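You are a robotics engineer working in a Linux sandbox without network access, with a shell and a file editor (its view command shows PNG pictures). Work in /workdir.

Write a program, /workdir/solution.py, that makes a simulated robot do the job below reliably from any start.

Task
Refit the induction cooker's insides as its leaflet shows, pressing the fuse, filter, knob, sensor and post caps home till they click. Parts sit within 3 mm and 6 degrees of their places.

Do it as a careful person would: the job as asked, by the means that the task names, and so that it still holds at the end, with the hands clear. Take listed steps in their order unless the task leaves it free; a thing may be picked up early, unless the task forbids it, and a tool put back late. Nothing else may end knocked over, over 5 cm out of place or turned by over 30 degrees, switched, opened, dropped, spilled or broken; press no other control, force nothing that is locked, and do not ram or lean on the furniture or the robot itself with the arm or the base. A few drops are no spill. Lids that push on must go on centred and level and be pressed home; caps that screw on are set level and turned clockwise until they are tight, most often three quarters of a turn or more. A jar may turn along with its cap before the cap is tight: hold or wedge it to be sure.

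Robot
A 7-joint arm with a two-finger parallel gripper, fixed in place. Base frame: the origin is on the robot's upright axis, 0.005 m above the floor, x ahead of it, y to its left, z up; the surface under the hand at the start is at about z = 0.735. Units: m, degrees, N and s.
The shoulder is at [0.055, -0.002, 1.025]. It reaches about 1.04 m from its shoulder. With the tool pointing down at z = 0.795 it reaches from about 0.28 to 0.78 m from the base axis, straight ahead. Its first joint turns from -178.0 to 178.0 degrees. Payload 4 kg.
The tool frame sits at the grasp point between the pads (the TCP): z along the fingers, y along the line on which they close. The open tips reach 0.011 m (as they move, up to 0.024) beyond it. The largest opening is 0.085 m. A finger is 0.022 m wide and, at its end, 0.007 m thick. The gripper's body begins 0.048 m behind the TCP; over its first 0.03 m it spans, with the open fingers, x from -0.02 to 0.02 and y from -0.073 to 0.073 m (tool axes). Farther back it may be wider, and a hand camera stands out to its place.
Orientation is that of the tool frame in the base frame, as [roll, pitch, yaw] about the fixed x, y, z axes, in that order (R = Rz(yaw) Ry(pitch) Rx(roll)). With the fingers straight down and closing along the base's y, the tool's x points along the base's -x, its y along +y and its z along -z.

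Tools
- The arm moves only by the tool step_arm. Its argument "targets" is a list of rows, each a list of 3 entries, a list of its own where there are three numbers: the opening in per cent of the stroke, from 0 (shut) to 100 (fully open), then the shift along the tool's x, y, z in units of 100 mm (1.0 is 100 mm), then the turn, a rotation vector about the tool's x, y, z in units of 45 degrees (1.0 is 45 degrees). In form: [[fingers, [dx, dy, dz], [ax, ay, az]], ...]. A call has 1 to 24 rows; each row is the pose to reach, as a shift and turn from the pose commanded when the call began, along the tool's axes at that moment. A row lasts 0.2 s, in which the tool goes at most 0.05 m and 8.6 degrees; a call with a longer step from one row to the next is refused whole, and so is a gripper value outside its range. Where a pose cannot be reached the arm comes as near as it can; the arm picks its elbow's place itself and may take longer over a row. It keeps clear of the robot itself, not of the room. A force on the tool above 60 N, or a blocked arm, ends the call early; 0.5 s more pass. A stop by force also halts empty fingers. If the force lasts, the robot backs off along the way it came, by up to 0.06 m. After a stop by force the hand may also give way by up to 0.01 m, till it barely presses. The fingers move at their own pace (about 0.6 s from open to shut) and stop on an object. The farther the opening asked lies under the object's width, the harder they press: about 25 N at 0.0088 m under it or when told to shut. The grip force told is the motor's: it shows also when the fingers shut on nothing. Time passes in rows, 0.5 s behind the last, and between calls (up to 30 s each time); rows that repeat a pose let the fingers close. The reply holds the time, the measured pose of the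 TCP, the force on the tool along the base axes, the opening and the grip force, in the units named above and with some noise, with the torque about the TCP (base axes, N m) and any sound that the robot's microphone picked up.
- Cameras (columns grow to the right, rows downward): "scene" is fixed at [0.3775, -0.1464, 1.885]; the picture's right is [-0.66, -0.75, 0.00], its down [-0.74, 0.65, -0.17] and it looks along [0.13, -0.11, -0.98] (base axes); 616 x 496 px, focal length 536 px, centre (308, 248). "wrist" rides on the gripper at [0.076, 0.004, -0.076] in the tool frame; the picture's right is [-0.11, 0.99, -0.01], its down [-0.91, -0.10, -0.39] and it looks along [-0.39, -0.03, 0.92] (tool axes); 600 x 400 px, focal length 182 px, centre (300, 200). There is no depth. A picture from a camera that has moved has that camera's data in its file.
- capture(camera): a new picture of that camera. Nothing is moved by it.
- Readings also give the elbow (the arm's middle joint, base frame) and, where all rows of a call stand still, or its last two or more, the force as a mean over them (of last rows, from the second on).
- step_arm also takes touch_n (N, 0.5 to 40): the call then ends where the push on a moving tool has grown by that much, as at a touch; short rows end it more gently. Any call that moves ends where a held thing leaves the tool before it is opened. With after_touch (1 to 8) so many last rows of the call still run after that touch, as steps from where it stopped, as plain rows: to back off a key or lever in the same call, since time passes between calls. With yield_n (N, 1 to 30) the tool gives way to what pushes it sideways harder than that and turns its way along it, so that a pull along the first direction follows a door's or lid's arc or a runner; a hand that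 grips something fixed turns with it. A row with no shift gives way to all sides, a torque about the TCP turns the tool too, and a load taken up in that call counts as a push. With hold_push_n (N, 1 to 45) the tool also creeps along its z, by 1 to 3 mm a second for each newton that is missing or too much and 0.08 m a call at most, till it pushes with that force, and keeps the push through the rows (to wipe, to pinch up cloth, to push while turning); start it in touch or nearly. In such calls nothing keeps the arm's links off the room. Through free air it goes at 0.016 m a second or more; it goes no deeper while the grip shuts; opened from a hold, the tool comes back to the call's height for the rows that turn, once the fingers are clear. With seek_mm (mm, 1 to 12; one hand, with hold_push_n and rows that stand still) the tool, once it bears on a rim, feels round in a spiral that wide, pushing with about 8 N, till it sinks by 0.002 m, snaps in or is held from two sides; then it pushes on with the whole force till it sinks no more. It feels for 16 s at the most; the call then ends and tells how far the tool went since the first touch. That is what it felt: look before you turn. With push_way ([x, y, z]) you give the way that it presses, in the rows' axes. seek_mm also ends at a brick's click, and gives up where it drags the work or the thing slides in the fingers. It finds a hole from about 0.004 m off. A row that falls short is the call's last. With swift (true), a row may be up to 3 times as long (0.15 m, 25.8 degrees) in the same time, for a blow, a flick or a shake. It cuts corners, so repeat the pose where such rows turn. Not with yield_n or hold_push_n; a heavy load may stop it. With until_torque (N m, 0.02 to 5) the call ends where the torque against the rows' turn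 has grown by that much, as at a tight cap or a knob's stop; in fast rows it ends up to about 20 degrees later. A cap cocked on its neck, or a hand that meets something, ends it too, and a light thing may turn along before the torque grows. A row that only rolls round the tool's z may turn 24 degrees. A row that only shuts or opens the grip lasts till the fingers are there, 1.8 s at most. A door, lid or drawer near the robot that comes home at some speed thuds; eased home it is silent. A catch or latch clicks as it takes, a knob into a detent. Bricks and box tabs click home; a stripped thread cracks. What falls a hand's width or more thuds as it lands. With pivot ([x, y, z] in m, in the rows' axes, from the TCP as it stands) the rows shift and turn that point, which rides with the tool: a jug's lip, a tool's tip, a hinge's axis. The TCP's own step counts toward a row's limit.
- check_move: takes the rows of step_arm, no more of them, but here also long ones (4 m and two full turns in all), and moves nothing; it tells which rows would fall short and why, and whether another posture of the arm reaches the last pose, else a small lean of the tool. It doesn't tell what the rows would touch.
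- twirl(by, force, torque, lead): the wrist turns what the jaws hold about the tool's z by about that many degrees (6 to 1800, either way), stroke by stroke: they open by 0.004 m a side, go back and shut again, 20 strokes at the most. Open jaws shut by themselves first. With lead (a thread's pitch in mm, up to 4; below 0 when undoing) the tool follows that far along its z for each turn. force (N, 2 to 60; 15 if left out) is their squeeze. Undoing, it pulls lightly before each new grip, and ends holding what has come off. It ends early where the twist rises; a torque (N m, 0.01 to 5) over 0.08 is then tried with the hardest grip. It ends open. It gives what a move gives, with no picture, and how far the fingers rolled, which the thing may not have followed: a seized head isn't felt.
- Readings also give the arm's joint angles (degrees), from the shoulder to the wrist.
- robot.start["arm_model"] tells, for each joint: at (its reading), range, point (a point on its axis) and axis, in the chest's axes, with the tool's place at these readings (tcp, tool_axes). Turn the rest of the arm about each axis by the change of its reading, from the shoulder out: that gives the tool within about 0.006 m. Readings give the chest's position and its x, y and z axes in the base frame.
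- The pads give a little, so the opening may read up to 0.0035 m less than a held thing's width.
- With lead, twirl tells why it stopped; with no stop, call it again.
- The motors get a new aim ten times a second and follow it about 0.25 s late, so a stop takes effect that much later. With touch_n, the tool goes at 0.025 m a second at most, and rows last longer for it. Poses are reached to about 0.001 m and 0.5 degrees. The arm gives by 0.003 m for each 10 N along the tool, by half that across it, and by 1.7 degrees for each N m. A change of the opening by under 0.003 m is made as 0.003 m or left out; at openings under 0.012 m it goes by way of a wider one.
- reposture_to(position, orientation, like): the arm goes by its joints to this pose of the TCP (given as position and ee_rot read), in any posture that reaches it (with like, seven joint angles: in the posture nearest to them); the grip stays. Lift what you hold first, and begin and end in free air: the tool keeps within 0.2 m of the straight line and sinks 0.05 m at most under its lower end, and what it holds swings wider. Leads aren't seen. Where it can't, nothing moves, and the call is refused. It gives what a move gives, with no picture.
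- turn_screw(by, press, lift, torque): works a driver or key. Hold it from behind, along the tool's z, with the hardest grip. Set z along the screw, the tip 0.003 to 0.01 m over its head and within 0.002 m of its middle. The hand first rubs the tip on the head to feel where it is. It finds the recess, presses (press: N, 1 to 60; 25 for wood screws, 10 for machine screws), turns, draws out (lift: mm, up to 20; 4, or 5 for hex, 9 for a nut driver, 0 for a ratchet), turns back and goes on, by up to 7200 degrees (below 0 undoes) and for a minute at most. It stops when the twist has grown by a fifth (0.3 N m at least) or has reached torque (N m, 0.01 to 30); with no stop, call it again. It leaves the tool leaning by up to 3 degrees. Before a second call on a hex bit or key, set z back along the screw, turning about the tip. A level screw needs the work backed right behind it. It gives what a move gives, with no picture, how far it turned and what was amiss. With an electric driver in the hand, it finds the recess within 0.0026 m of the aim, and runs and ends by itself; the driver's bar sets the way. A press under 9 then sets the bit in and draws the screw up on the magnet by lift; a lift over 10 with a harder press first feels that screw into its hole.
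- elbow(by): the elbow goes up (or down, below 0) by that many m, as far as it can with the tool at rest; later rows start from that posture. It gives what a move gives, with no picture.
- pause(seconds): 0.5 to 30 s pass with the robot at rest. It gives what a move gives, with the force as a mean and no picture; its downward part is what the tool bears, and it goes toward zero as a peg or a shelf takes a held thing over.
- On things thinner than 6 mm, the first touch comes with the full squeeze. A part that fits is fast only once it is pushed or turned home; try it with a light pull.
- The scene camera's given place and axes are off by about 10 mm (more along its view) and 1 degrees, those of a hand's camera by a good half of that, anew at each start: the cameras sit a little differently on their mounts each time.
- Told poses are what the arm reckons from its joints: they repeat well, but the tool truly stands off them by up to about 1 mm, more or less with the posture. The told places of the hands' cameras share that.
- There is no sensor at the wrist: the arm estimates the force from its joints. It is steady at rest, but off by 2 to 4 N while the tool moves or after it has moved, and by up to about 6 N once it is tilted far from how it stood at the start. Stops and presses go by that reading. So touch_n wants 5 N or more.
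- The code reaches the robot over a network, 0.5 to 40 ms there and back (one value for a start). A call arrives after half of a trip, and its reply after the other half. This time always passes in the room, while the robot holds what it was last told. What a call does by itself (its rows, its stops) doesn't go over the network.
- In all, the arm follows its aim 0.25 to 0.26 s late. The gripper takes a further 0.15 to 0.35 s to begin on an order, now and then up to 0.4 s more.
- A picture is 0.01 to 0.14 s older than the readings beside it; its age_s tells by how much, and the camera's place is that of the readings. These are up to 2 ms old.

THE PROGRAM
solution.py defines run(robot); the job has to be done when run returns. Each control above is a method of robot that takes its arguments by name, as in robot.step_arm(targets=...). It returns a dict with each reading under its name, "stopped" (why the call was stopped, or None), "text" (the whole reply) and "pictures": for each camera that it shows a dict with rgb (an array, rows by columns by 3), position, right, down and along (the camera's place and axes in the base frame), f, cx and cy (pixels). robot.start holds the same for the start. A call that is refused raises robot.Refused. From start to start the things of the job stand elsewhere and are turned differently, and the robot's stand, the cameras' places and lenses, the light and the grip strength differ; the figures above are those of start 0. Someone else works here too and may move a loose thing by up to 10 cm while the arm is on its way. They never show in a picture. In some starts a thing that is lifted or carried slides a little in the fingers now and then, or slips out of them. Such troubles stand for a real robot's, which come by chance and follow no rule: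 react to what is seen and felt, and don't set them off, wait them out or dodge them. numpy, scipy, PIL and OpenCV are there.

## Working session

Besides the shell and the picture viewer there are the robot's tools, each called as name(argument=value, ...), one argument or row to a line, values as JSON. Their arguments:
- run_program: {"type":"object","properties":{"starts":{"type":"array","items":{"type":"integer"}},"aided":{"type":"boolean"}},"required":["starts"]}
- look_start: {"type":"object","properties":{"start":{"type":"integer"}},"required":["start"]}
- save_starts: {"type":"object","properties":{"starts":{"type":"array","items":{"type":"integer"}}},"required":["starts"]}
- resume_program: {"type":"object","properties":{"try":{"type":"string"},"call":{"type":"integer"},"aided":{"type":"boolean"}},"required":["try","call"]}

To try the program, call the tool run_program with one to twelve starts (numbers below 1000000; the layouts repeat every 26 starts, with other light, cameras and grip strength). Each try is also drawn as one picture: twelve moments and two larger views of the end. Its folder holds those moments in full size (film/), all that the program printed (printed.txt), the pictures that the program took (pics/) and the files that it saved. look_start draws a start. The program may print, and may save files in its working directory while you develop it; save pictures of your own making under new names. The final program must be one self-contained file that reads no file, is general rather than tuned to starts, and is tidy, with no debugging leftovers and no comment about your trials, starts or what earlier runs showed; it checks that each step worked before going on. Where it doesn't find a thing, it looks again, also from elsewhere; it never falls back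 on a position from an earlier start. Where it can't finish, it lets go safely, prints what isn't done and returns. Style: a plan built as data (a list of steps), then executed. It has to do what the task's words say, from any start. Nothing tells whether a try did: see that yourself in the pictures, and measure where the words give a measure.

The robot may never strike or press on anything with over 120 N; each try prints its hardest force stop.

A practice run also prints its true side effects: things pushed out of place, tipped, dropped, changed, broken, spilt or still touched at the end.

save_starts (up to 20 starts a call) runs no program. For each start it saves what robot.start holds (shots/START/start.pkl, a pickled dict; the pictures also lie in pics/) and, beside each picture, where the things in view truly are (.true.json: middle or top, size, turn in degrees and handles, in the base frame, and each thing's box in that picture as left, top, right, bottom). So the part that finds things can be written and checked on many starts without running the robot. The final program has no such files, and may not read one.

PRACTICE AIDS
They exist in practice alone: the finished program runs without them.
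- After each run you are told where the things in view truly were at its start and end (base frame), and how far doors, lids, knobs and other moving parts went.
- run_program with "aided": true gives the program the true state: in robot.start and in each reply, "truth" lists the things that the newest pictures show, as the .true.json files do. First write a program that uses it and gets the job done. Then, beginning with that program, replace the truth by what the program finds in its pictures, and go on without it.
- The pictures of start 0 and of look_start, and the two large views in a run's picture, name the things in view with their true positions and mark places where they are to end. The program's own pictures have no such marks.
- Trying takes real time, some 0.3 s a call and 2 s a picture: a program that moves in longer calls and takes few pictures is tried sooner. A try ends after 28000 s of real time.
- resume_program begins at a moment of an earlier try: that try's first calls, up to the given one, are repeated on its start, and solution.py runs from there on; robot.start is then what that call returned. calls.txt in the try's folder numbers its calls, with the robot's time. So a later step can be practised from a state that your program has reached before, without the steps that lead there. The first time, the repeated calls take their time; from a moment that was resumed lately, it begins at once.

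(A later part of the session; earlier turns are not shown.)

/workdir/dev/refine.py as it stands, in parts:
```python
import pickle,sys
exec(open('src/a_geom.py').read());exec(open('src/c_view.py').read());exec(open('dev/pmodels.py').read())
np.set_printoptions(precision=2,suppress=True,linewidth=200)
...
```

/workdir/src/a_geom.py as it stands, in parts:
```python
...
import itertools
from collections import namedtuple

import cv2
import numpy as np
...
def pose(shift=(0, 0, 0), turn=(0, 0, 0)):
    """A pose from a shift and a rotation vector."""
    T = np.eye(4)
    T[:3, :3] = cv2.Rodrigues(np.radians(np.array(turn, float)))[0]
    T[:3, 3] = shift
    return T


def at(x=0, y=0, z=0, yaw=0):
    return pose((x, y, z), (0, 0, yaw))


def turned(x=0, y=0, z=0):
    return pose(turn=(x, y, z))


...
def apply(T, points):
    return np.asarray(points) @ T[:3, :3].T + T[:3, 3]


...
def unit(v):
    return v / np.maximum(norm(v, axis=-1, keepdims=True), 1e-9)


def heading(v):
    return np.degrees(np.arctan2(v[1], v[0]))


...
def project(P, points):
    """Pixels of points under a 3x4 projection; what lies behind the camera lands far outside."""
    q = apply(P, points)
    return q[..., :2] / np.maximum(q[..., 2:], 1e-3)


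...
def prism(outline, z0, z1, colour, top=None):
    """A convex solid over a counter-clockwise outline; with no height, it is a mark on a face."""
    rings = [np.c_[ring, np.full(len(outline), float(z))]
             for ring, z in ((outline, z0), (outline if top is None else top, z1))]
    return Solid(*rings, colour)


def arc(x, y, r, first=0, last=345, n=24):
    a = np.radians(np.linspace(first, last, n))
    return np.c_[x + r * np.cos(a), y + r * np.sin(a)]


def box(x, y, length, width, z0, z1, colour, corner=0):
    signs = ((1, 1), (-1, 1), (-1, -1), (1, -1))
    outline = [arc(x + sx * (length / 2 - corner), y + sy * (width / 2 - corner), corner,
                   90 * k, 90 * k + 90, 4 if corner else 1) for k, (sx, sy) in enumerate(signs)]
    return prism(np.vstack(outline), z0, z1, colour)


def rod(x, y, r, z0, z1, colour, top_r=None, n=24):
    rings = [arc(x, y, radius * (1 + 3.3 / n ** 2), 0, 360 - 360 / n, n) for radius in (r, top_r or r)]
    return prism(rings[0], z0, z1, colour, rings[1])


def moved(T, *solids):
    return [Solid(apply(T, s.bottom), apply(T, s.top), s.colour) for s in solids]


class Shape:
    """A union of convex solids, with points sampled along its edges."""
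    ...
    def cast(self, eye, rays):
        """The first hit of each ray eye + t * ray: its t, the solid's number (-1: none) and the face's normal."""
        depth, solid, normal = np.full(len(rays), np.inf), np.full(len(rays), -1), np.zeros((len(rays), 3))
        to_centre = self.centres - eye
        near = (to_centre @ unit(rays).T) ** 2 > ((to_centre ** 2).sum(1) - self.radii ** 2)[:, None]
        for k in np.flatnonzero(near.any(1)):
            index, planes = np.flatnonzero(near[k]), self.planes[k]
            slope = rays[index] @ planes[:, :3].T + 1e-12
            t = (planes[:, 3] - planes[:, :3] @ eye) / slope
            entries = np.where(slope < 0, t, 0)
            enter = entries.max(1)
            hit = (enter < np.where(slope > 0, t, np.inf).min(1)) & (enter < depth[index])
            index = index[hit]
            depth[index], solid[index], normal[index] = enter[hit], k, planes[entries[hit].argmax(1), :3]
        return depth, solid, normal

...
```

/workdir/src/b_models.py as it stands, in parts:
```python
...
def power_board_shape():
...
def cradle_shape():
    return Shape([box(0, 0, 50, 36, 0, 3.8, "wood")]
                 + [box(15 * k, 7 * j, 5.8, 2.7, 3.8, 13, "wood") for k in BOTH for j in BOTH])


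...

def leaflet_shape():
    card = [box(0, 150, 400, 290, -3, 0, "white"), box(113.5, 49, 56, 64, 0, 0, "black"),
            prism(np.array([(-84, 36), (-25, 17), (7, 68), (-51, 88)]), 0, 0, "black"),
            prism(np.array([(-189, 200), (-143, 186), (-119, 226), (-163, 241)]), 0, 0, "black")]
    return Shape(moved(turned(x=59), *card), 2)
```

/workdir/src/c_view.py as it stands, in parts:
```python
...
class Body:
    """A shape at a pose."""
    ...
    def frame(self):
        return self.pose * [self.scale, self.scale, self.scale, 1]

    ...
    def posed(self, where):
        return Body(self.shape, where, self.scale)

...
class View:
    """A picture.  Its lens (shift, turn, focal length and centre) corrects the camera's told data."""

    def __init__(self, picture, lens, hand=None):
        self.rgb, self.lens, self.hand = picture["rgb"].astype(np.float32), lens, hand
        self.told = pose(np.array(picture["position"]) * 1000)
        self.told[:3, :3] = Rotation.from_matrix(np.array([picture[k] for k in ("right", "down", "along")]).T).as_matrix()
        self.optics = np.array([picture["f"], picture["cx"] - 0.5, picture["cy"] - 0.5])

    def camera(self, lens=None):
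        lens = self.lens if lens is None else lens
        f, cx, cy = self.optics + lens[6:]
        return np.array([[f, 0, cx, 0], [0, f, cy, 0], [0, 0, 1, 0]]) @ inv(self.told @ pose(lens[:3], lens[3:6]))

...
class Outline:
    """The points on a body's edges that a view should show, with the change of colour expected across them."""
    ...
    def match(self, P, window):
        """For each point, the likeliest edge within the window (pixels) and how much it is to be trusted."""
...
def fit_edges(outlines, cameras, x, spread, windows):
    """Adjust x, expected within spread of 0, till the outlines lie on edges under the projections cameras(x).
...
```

View /workdir/v/a.png

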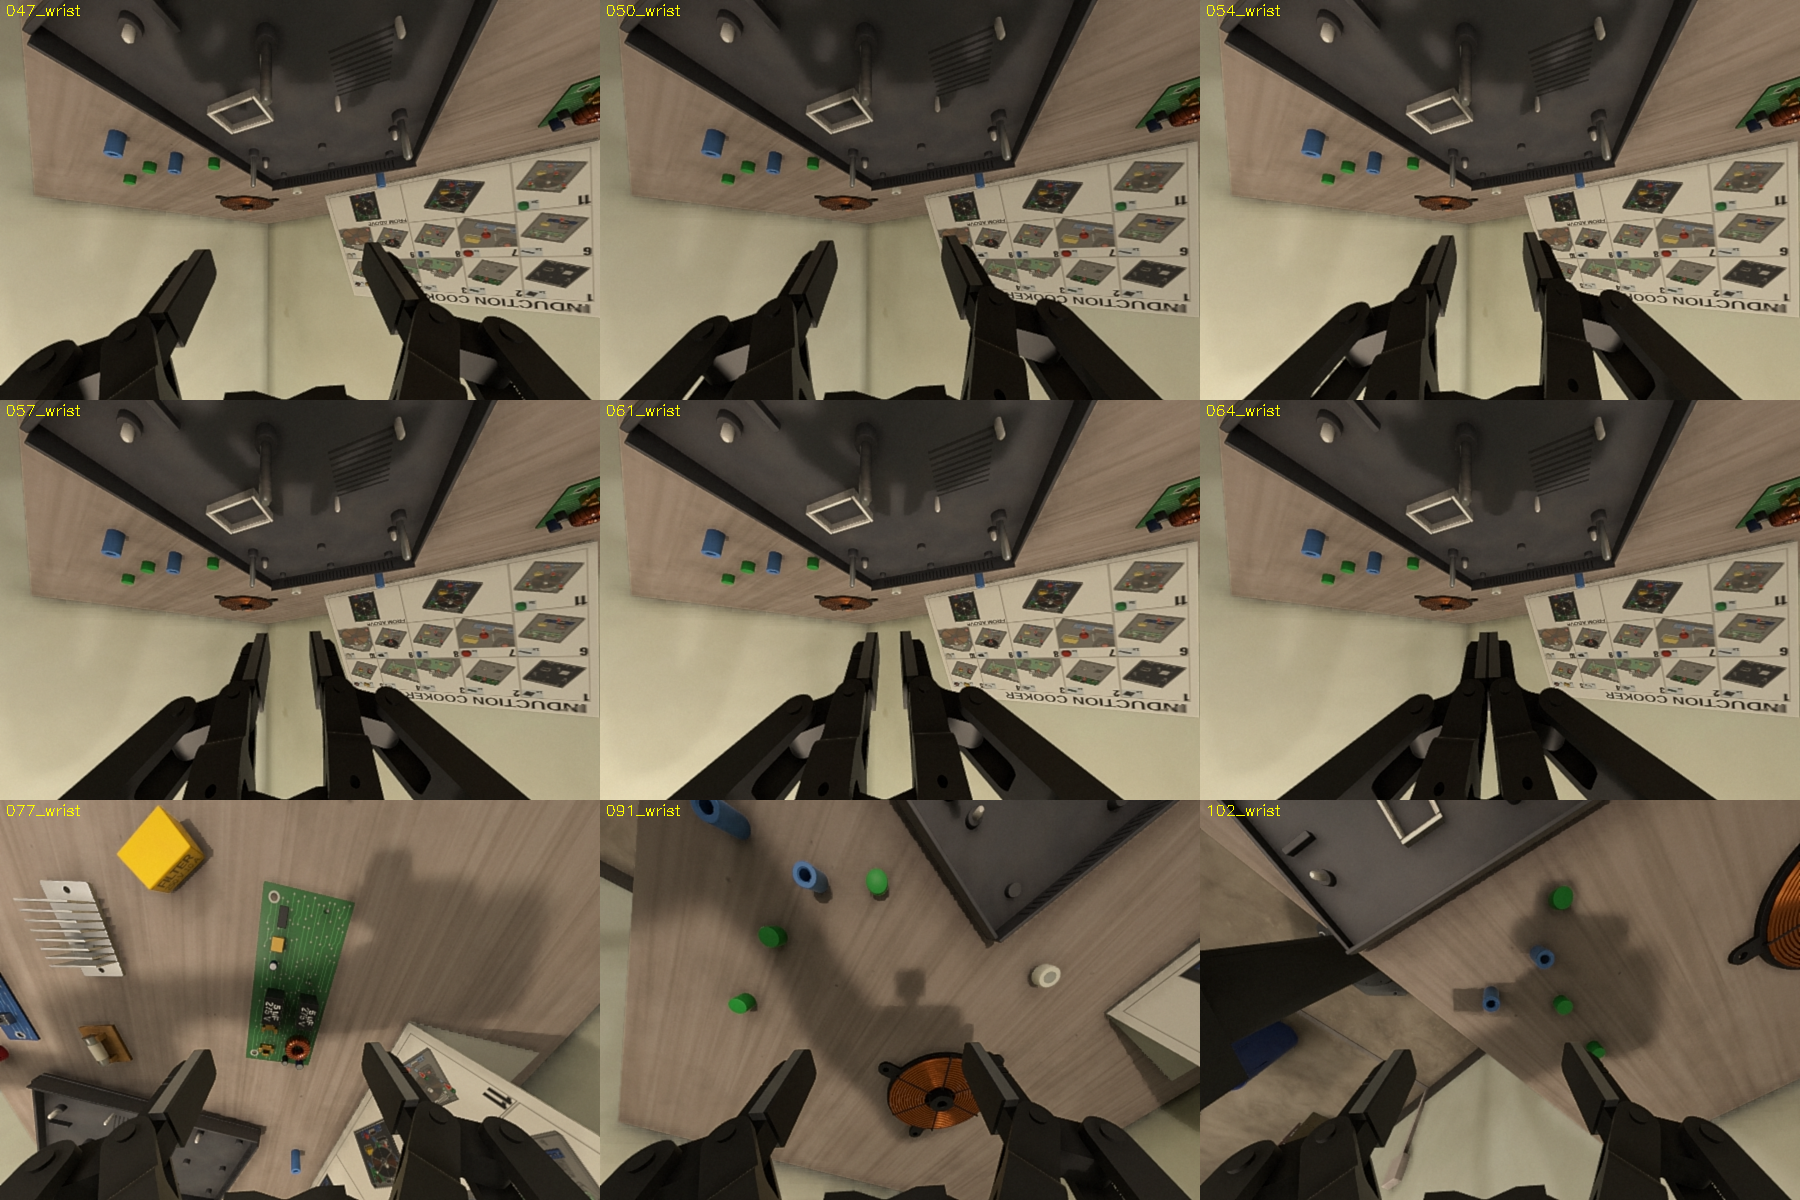

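```bash
cd /workdir && python - <<'E'
import re
s=open('src/c_view.py').read()
s=s.replace('''    """A picture.  Its lens (shift, turn, focal length and centre) corrects the camera's told data."""''','''    """A picture.  Its lens (a shift and a turn) corrects the place that is told for the camera."""''')
s=s.replace("f, cx, cy = self.optics + lens[6:]","f, cx, cy = self.optics")
open('src/c_view.py','w').write(s)
s=open('src/b_models.py').read()
s=s.replace('''def leaflet_shape():''','''def filter_shape():
    return Shape([box(0, 0, 43.6, 25.7, 0, 23.8, "yellow")], 0.7)


def knob_shape():
    return Shape([rod(0, 0, 12.8, 0, 14.8, "red")], 0.5)


def sleeve_shape():
    return Shape([rod(0, 0, 7.9, 0, 27.8, "blue"), rod(0, 0, 4, 27.8, 27.8, "hole")], 0.5)


def cap_shape():
    return Shape([rod(0, 0, 8.3, 0, 14.8, "green")], 0.5)


def fingertip(opening):
    """How far the fingers reach beyond the TCP."""
    return np.sqrt(57.5 ** 2 - (opening / 2 - 5.7) ** 2) - 33.4


def link(points, half_width, r=0.0):
    """A link of the gripper: the hull of discs at these (y, z) in the tool frame."""
    outline = cv2.convexHull(np.vstack([arc(y, z, r, 0, 315, 8) for y, z in points]).astype(np.float32))[:, 0]
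    return moved(turned(y=90) @ at(yaw=90), prism(outline, -half_width, half_width, "black"))[0]


@lru_cache(200)
def hand_shape(opening):
    y, z = opening / 2, fingertip(opening)
    swing = np.degrees(np.arctan2(z + 33.4, y - 5.7)) - 57.3
    knuckle = arc(30.6, -83.9, 31.8, swing, swing, 1)[0]
    finger = [link([(y, z), (y + 6.5, z), (y + 7.5, z - 37.5), (y, z - 37.5)], 11),
              link([(y + 6, z - 2), (y + 11, z - 8), (y + 14, z - 36), (y + 6, z - 40)], 7.5),
              link([(y + 7.5, z - 44.5), (y + 12, z - 40), (y + 25.5, z - 51)], 7.5, 6),
              link([(y + 7.5, z - 44.5), (13.2, -77.9)], 14.5, 6),
              link([(0.6 * y + 9.8, 0.6 * z - 57.9), (13.2, -77.9)], 19.5, 6.5),
              link([(y + 25.5, z - 51), knuckle], 13.5, 6.5), link([(30.6, -83.9), knuckle], 10, 8)]
    body = [box(0, 0, 40, 76, -90, -66, "black"), box(0, 0, 64, 36, -90, -66, "black"), rod(0, 0, 40, -150, -90, "black", n=12),
            rod(0, 0, 48, -350, -150, "black", n=12), box(80, 0, 50, 50, -110, -62, "hole"), box(55, 0, 60, 96, -200, -110, "hole")]
    return Shape(finger + moved(at(yaw=180), *finger) + body)


def leaflet_shape():''')
open('src/b_models.py','w').write(s)
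s=open('src/a_geom.py').read()
s=s.replace("from collections import namedtuple\n","from collections import namedtuple\nfrom functools import lru_cache\n")
s=s.replace("hit = (enter < np.where(slope > 0, t, np.inf).min(1)) & (enter < depth[index])","hit = (enter > 0) & (enter < np.where(slope > 0, t, np.inf).min(1)) & (enter < depth[index])")
open('src/a_geom.py','w').write(s)
E
cat > dev/common.py <<'E'
import pickle,sys,os,glob,json,time
for f in sorted(glob.glob('/workdir/src/*.py')): exec(compile(open(f).read(),f,'exec'))
np.set_printoptions(precision=2,suppress=True,linewidth=200)
def draw(view,body,outl,N=450,half=None,c=None,sup=None,gamma=.7):
    P=view.camera();c=body.middle if c is None else c;half=half or norm(body.shape.high-body.shape.low)*.56+6
    z=c-view.eye;D=norm(z);z/=D;x=unit(np.cross(z,view.told[:3,1]));y=np.cross(z,x);f=N/2*D/half
    H=P[:,:3]@np.array([x,y,z]).T@inv(np.array([[f,0,N/2],[0,f,N/2],[0,0,1]]))
    im=cv2.warpPerspective((255*(view.rgb[:,:,::-1]/255)**gamma).astype(np.uint8),H,(N,N),flags=cv2.INTER_CUBIC|cv2.WARP_INVERSE_MAP)
    for k,u in enumerate(project(inv(H)@P@body.frame,outl.points)):
        if 0<=u.min() and u.max()<N-1: im[int(u[1]+.5),int(u[0]+.5)]=(0,255,255) if sup is None or sup[k]>.4 else (255,0,255)
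    return im
def sheet(ims,c,out='/workdir/v/a.png'):
    ims=list(ims)
    while len(ims)%c: ims.append(ims[0]*0)
    cv2.imwrite(out,np.vstack([np.hstack(ims[i:i+c]) for i in range(0,len(ims),c)]))
def tool_of(r):
    T=pose(np.array(r['position'])*1000);T[:3,:3]=Rotation.from_euler('xyz',r['ee_rot'],degrees=True).as_matrix();return T
E
cat > dev/hand1.py <<'E'
exec(open('dev/common.py').read())
ims=[]
for d in ('runs/006_start7','runs/006_start20','runs/006_start21'):
    st,L=pickle.load(open(d+'/log.pkl','rb'));lens=pickle.load(open(d+'/lens3.pkl','rb'))
    lens=np.array(lens[0] if isinstance(lens,tuple) else lens)[:6]
    M=np.mean([inv(tool_of(l['last']))@View(l['pictures']['wrist'],lens).told for l in L if 'wrist' in l['pictures']],0)
    print(d,lens,M[:3,3],(inv(tool_of(st))@View(st['pictures']['wrist'],lens).told)[:3,3])
    for k,l in enumerate([l for l in L if l['tag']=='hand']):
        v=View(l['pictures']['wrist'],lens);w=l['last']['gripper_width']*1000
        b=Body(hand_shape(w),v.told@inv(M));o=Outline(b,v,pitch=1)
        x,cov,sup=fit_edges([o],lambda x:[v.camera(lens+np.r_[x,0,0,0])@b.frame],np.zeros(3),[8]*3,[3,2,1,1])
        print(w,M[:3,:3]@x,sup[0].mean())
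        if k in(0,3) and d[-1]!='1': ims.append(draw(v,b,o,900,95 if k==0 else 70,apply(b.pose,[0,0,-25]),gamma=.45)[130:760])
sheet(ims,2)
E
export OMP_NUM_THREADS=1; python dev/hand1.py
```

```text
runs/006_start7 [ 7.99 -0.37  9.01  0.37 -0.22 -0.06] [ 77.81  -4.25 -78.99] [ 78.    -4.34 -79.09]
85.0 [-0.26 -0.11 -0.52] 0.3568462621645995
64.4 [ 0.23 -0.1  -0.91] 0.3740380391585325
42.5 [ 1.35 -0.11 -0.43] 0.37779962587740223
25.4 [ 1.35 -0.04 -0.73] 0.4075228629655333
13.299999999999999 [ 2.19  0.2  -1.87] 0.37580468399999495
0.0 [ 3.12  0.   -2.02] 0.2495692050860025
runs/006_start20 [ 4.13 -0.9  -7.31  0.05 -0.   -0.5 ] [ 78.41  -4.47 -77.58] [ 78.39  -4.44 -77.5 ]
85.3 [ 0.   -0.11 -0.43] 0.3054517840943073
64.10000000000001 [-0.24 -0.11 -0.1 ] 0.33426014378509483
42.3 [ 0.91 -0.08  0.15] 0.3469439831470728
25.2 [ 1.2  -0.14 -0.46] 0.36944008194889394
13.299999999999999 [ 1.81 -0.08 -1.  ] 0.310007073030713
0.0 [ 2.64 -0.18 -1.08] 0.25619356705298
runs/006_start21 [ 3.36  0.17 10.88 -0.02  0.03  0.3 ] [ 84.58  -0.82 -78.81] [ 84.44  -0.65 -78.65]
85.3 [ 0.01  0.05 -0.24] 0.40602195577200695
64.5 [ 0.26  0.04 -0.39] 0.40534233809800546
42.4 [ 0.58  0.02 -0.06] 0.39207111760422714
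25.1 [0.71 0.13 0.42] 0.3791658091327228
13.2 [ 1.94  0.23 -0.78] 0.36519376782530033
0.0 [ 3.48  0.07 -1.56] 0.31839503184119866
```

View /workdir/v/a.png

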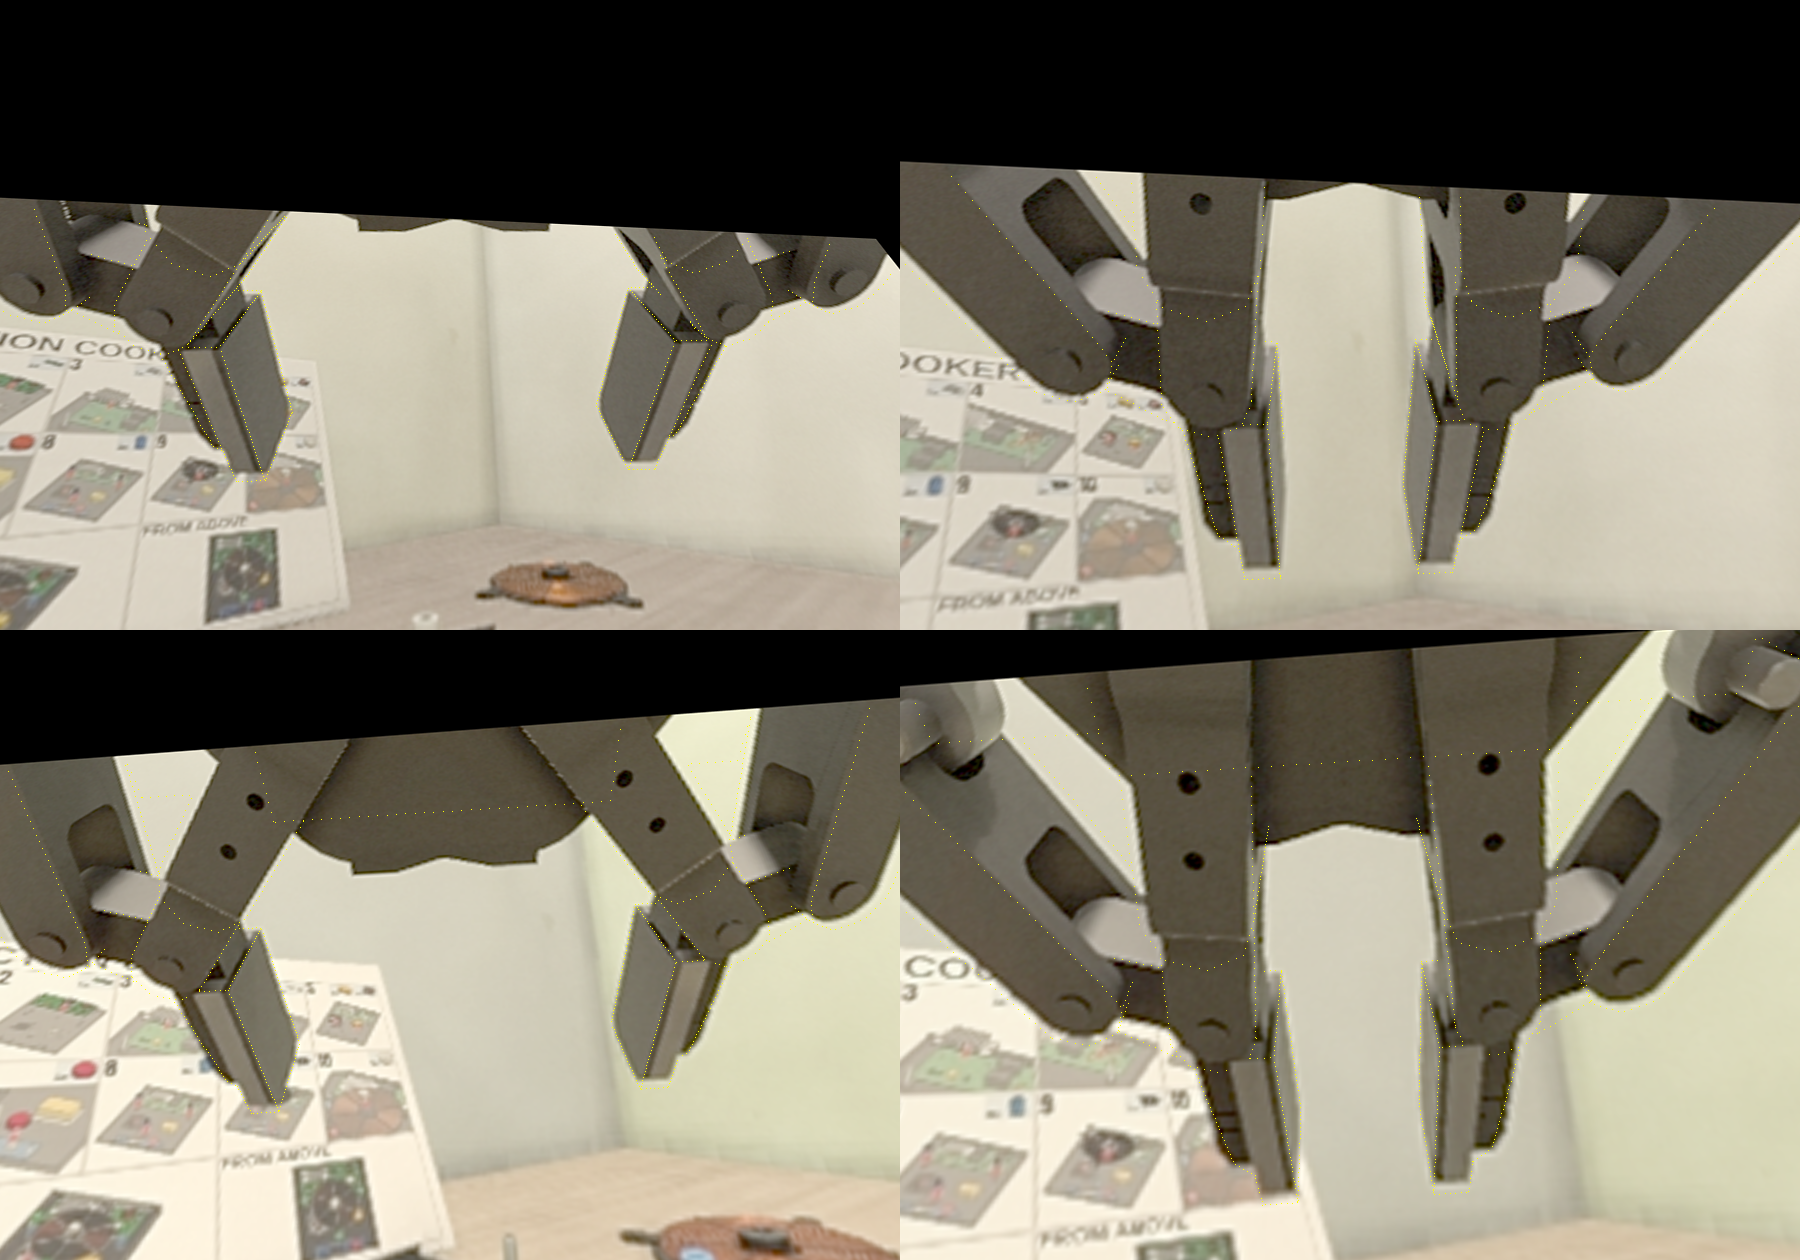

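```bash
cd /workdir && cat > dev/hand2.py <<'E'
exec(open('dev/common.py').read())
from scipy.spatial import cKDTree
def poly(pts,hw): return moved(turned(y=90) @ at(yaw=90), prism(np.array(pts,float), -hw, hw, "black"))[0]
def bar(a,b,hw,r):
    h=heading(np.subtract(b,a)); return poly(np.vstack([arc(*b,r,h-90,h+90,5),arc(*a,r,h+90,h+270,5)]),hw)
def hs(opening,p):
    y, z = opening / 2, fingertip(opening)
    swing = np.degrees(np.arctan2(z + 33.4, y - 5.7)) - 57.3
    knuckle = arc(30.6, -83.9, p('kr',31.8), swing, swing, 1)[0]
    J=(y+p('jy',7.5),z-p('jz',44.5));C=(y+p('cy',28),z-p('cz',51));B=np.array((p('by',13.2),-77.9))
    finger=[poly([(y+p('in',0),z-p('tip',1.5)),(y+p('in2',0),z-p('len',37.5)),(y+p('t2',7.5),z-p('len',37.5)),(y+p('t',6.5),z-p('tip',1.5))],p('hw',11)),
            poly([(y+6,z-p('bz',7)),(y+6,z-40),(y+p('b2',14),z-40),(y+p('b1',13),z-p('bz',7))],7.5),
            bar(J,C,7.5,p('r0',6)),bar(J,B,p('w1',14.5),p('r1',6)),bar(B+(np.array(J)-B)*p('fr',6)/10,B,p('w2',19.5),p('r2',6.5)),
            bar(C,knuckle,p('w3',13.5),p('r3',6.5))]
    return Shape(finger + moved(at(yaw=180), *finger))
D=[]
for d in ('runs/006_start7','runs/006_start20','runs/006_start21'):
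    st,L=pickle.load(open(d+'/log.pkl','rb'));lens=pickle.load(open(d+'/lens3.pkl','rb'))
    lens=np.array(lens[0] if isinstance(lens,tuple) else lens)[:6]
    M=np.mean([inv(tool_of(l['last']))@View(l['pictures']['wrist'],lens).told for l in L if 'wrist' in l['pictures']],0)
    for l in [l for l in L if l['tag']=='hand'][:5]:
        v=View(l['pictures']['wrist'],lens);D.append((v,l['last']['gripper_width']*1000,v.told@inv(M)))
par={};hs(85,par.setdefault);keys=list(par)
for win in (4,3,2,1.5,1,1):
    J=[];r=[];w=[]
    for v,op,T in D:
        sh=hs(op,par.setdefault);b=Body(sh,T);ol=Outline(b,v,pitch=1);tr=cKDTree(sh.points);dP=[];e=sh.along.astype(int);fr=(sh.along%1)[:,None]
        for k in keys:
            E=(hs(op,{**par,k:par[k]+1e-3}.setdefault).edges-sh.edges)[e]/1e-3;dP.append(E[:,0]*(1-fr)+E[:,1]*fr)
        dP=np.array(dP);P=v.camera()@b.frame;f,t=ol.match(P,win);u=project(P,ol.points);i=tr.query(ol.points)[1]
        J.append((((project(P,ol.points+dP[:,i]*1e-3)-u)/1e-3)*ol.across).sum(2).T);r.append(((f-u)*ol.across).sum(1));w.append(t)
    J=np.vstack(J);r=np.hstack(r);t=np.hstack(w);dx=np.zeros(len(keys))
    for _ in range(5):
        w=t/(1+((r-J@dx)/(.6*win))**2)**2/.25;cov=inv((J.T*w)@J+np.eye(len(keys))*30);dx=cov@(J.T@(w*r))
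    for k,a in zip(keys,dx): par[k]+=a
    print(np.median(abs(r[t>.3])),' '.join('%s=%.2f'%(k,par[k]) for k in keys))
ims=[]
for i,(v,op,T) in enumerate(D):
    b=Body(hs(op,par.setdefault),T);o=Outline(b,v,pitch=1)
    x,cov,sup=fit_edges([o],lambda x:[v.camera(v.lens+np.r_[x,0,0,0])@b.frame],np.zeros(3),[8]*3,[3,2,1,1]);print(op,x,sup[0].mean())
    if i in(0,8): ims.append(draw(v,b,o,900,95 if i==0 else 70,apply(b.pose,[0,0,-25]),gamma=.45)[130:760])
sheet(ims,2)
E
export OMP_NUM_THREADS=1; python dev/hand2.py
```

```text
0.9269314855337114 kr=31.73 jy=7.50 jz=44.62 cy=26.53 cz=50.90 by=12.84 in=-0.29 tip=1.54 in2=-0.06 len=36.97 t2=6.67 t=6.62 hw=10.86 bz=7.00 b2=13.60 b1=12.89 r0=5.98 w1=13.18 r1=5.89 fr=6.39 w2=17.84 r2=6.22 w3=12.30 r3=6.15
0.5541236773133263 kr=32.03 jy=7.64 jz=44.54 cy=25.80 cz=50.53 by=12.92 in=-0.25 tip=1.55 in2=-0.03 len=36.92 t2=6.83 t=6.60 hw=10.85 bz=6.88 b2=13.53 b1=12.94 r0=5.98 w1=12.72 r1=5.93 fr=6.52 w2=17.12 r2=6.17 w3=12.02 r3=5.97
0.4036303460598064 kr=32.07 jy=7.77 jz=44.47 cy=25.75 cz=50.48 by=12.96 in=-0.16 tip=1.21 in2=-0.00 len=36.95 t2=6.86 t=6.57 hw=10.89 bz=6.84 b2=13.48 b1=13.02 r0=5.95 w1=12.42 r1=5.96 fr=6.58 w2=16.95 r2=6.14 w3=12.01 r3=5.97
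0.3703859150409674 kr=32.09 jy=7.86 jz=44.40 cy=25.75 cz=50.48 by=13.01 in=-0.06 tip=0.21 in2=-0.02 len=37.01 t2=6.60 t=6.56 hw=10.96 bz=6.83 b2=13.46 b1=13.06 r0=5.96 w1=12.25 r1=5.98 fr=6.59 w2=16.85 r2=6.11 w3=12.00 r3=5.97
0.3170377910136913 kr=32.12 jy=7.90 jz=44.36 cy=25.74 cz=50.49 by=13.04 in=-0.01 tip=-0.18 in2=-0.03 len=37.09 t2=6.58 t=6.57 hw=10.97 bz=6.81 b2=13.43 b1=13.11 r0=5.96 w1=12.20 r1=5.98 fr=6.61 w2=16.89 r2=6.07 w3=12.00 r3=5.97
0.3003589808940874 kr=32.11 jy=7.93 jz=44.35 cy=25.75 cz=50.50 by=13.04 in=0.01 tip=-0.30 in2=-0.04 len=37.11 t2=6.57 t=6.58 hw=10.97 bz=6.81 b2=13.42 b1=13.12 r0=5.96 w1=12.17 r1=5.97 fr=6.63 w2=16.97 r2=6.04 w3=12.00 r3=5.97
85.0 [-0.06  0.18 -0.17] 0.555017922546655
64.4 [-0.06  0.11 -0.53] 0.623573680451009
42.5 [-0.06  0.12 -0.64] 0.6210167025583331
25.4 [-0.07  0.2  -0.55] 0.6236318971938472
13.299999999999999 [-0.08  0.32 -0.3 ] 0.6043878982160081
85.3 [-0.13 -0.07 -0.15] 0.608330244307982
64.10000000000001 [-0.11 -0.1   0.16] 0.6004127572627038
42.3 [-0.11 -0.03  0.07] 0.5895453515207061
25.2 [-0.09  0.05  0.37] 0.5542521949066679
13.299999999999999 [-0.11  0.08  0.13] 0.49608342404466443
85.3 [ 0.07 -0.23  0.06] 0.6196624988126488
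64.5 [ 0.05 -0.21 -0.06] 0.6635467516197006
42.4 [ 0.03 -0.14  0.01] 0.6332021424140845
25.1 [0.   0.05 0.68] 0.6238926315200825
13.2 [0.02 0.03 0.27] 0.5711530350022174
```

View /workdir/v/a.png

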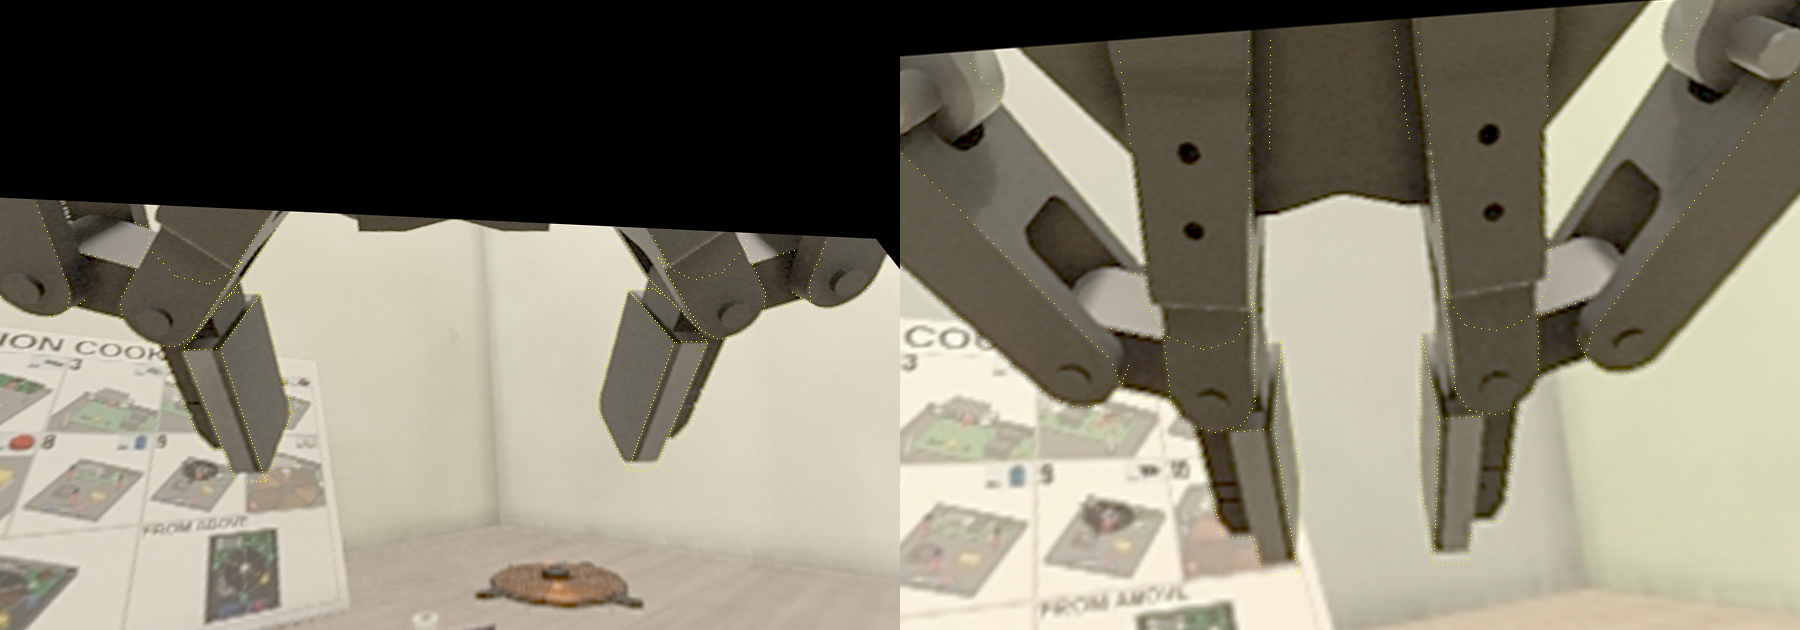

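```bash
cd /workdir && python - <<'E'
s=open('src/b_models.py').read()
a=s.index('def fingertip');b=s.index('def leaflet_shape')
s=s[:a]+s[b:]+'''

def fingertip(opening):
    """How far the fingers reach beyond the TCP."""
    return np.sqrt(57.5 ** 2 - (opening / 2 - 5.7) ** 2) - 33.3


def plate(outline, half_width):
    """A piece of the gripper with this outline in the tool's y and z."""
    return moved(turned(y=90) @ at(yaw=90), prism(np.array(outline), -half_width, half_width, "black"))


def link(a, b, half_width, r=6):
    way = heading(b - a)
    return plate(np.vstack([arc(*b, r, way - 90, way + 90, 5), arc(*a, r, way + 90, way + 270, 5)]), half_width)


@lru_cache(100)
def hand_shape(opening):
    y, z = opening / 2, fingertip(opening)
    swing = heading((y - 5.7, z + 33.3)) - 57.3
    root, inner, outer, drive = np.array([(13, -77.9), (y + 7.9, z - 44.5), (y + 25.8, z - 50.6), (30.6, -83.9)])
    knuckle = arc(*drive, 32.1, swing, swing, 1)[0]
    pad = np.array([(11, -37.2), (11, -2.8), (8, 0.2), (-8, 0.2), (-11, -2.8), (-11, -37.2)]) + (0, z)
    finger = (moved(turned(x=90), prism(pad, -y - 6.6, -y, "black"))
              + plate([(y + 6, z - 6.9), (y + 6, z - 40), (y + 13.4, z - 40), (y + 13.1, z - 6.9)], 7.5)
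              + link(inner, outer, 7.5) + link(inner, root, 12.2) + link(root + 0.66 * (inner - root), root, 17)
              + link(outer, knuckle, 12) + link(drive, knuckle, 10, 8))
    palm = [box(0, 0, 60, 76, -90, -63, "black", 16), rod(0, 0, 42, -150, -90, "black", n=12),
            rod(0, 0, 50, -350, -150, "black", n=12)]
    cameras = [box(80, 0, 56, 56, -110, -52, "black"), box(55, 0, 60, 100, -200, -110, "black")]
    return Shape(finger + moved(at(yaw=180), *finger) + palm + cameras)
'''
open('src/b_models.py','w').write(s)
E
cat > dev/clips.py <<'E'
exec(open('dev/common.py').read())
d='runs/005_start18';st,L=pickle.load(open(d+'/log.pkl','rb'));lens=np.array([2.11,-.02,-10.27,-.45,-.2,.22]);T=st['truth'];S=(T[0]['size'][0]+T[0]['size'][1])/.52;Z=T[0]['foot_top_z'][0]*1000
for o in T: print(o['name'],np.array(o['size'])*1000/S,(np.array(o['foot_top_z'])*1000-Z)/S)
ims=[]
for name,sh,c in(('power board',power_board_shape(),(58,-17,8)),('ceramic fuse',cradle_shape(),(0,0,8))):
    o=[t for t in T if t['name']==name][0];V=[View(l['pictures']['wrist'],lens) for l in L if l['tag']==name]
    b=Body(sh,at(o['centre'][0]*1000,o['centre'][1]*1000,Z,o['yaw']),S)
    for w in([4,3,2],[2,1,1]):
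        O=[Outline(b,v,pitch=1) for v in V];x,_,sup=fit_edges(O,lambda x:[v.camera()@b.posed(b.pose@at(*x)).frame for v in V],np.zeros(4),[5]*4,w);b.pose=b.pose@at(*x)
    c=apply(b.frame,c);k=np.argsort([norm(v.eye-c) for v in V])[:8 if 'board' in name else 4]
    ims+=[draw(V[i],b,O[i],450,32,c)[::-1,::-1] for i in k]
sheet(ims,4)
E
export OMP_NUM_THREADS=1; python dev/clips.py
```

```text
cooker chassis [239.56 280.44  59.89] [ 0.   59.89]
power board [190.13  79.85  27.57] [ 0.   27.57]
heat sink [77.95 36.12 24.72] [ 0.   25.67]
cooling fan [56.09 56.09 18.06] [ 0.   18.06]
display board [150.2   30.42  19.01] [ 0.   19.01]
induction coil [195.83 175.87  18.06] [ 0.   18.06]
blue sleeve [16.16 15.21 27.57] [ 0.   28.52]
blue sleeve [16.16 15.21 27.57] [ 0.   28.52]
blue sleeve [16.16 15.21 27.57] [ 0.   28.52]
ceramic fuse [38.03  9.51  9.51] [ 8.56 18.06]
mains filter [43.73 25.67 23.77] [ 0.   24.72]
red dial knob [25.67 25.67 15.21] [ 0.   15.21]
heat sensor [21.86 21.86 18.06] [ 0.   18.06]
green post cap [17.11 17.11 15.21] [ 0.   15.21]
green post cap [17.11 17.11 15.21] [ 0.   15.21]
green post cap [17.11 17.11 15.21] [ 0.   15.21]
```

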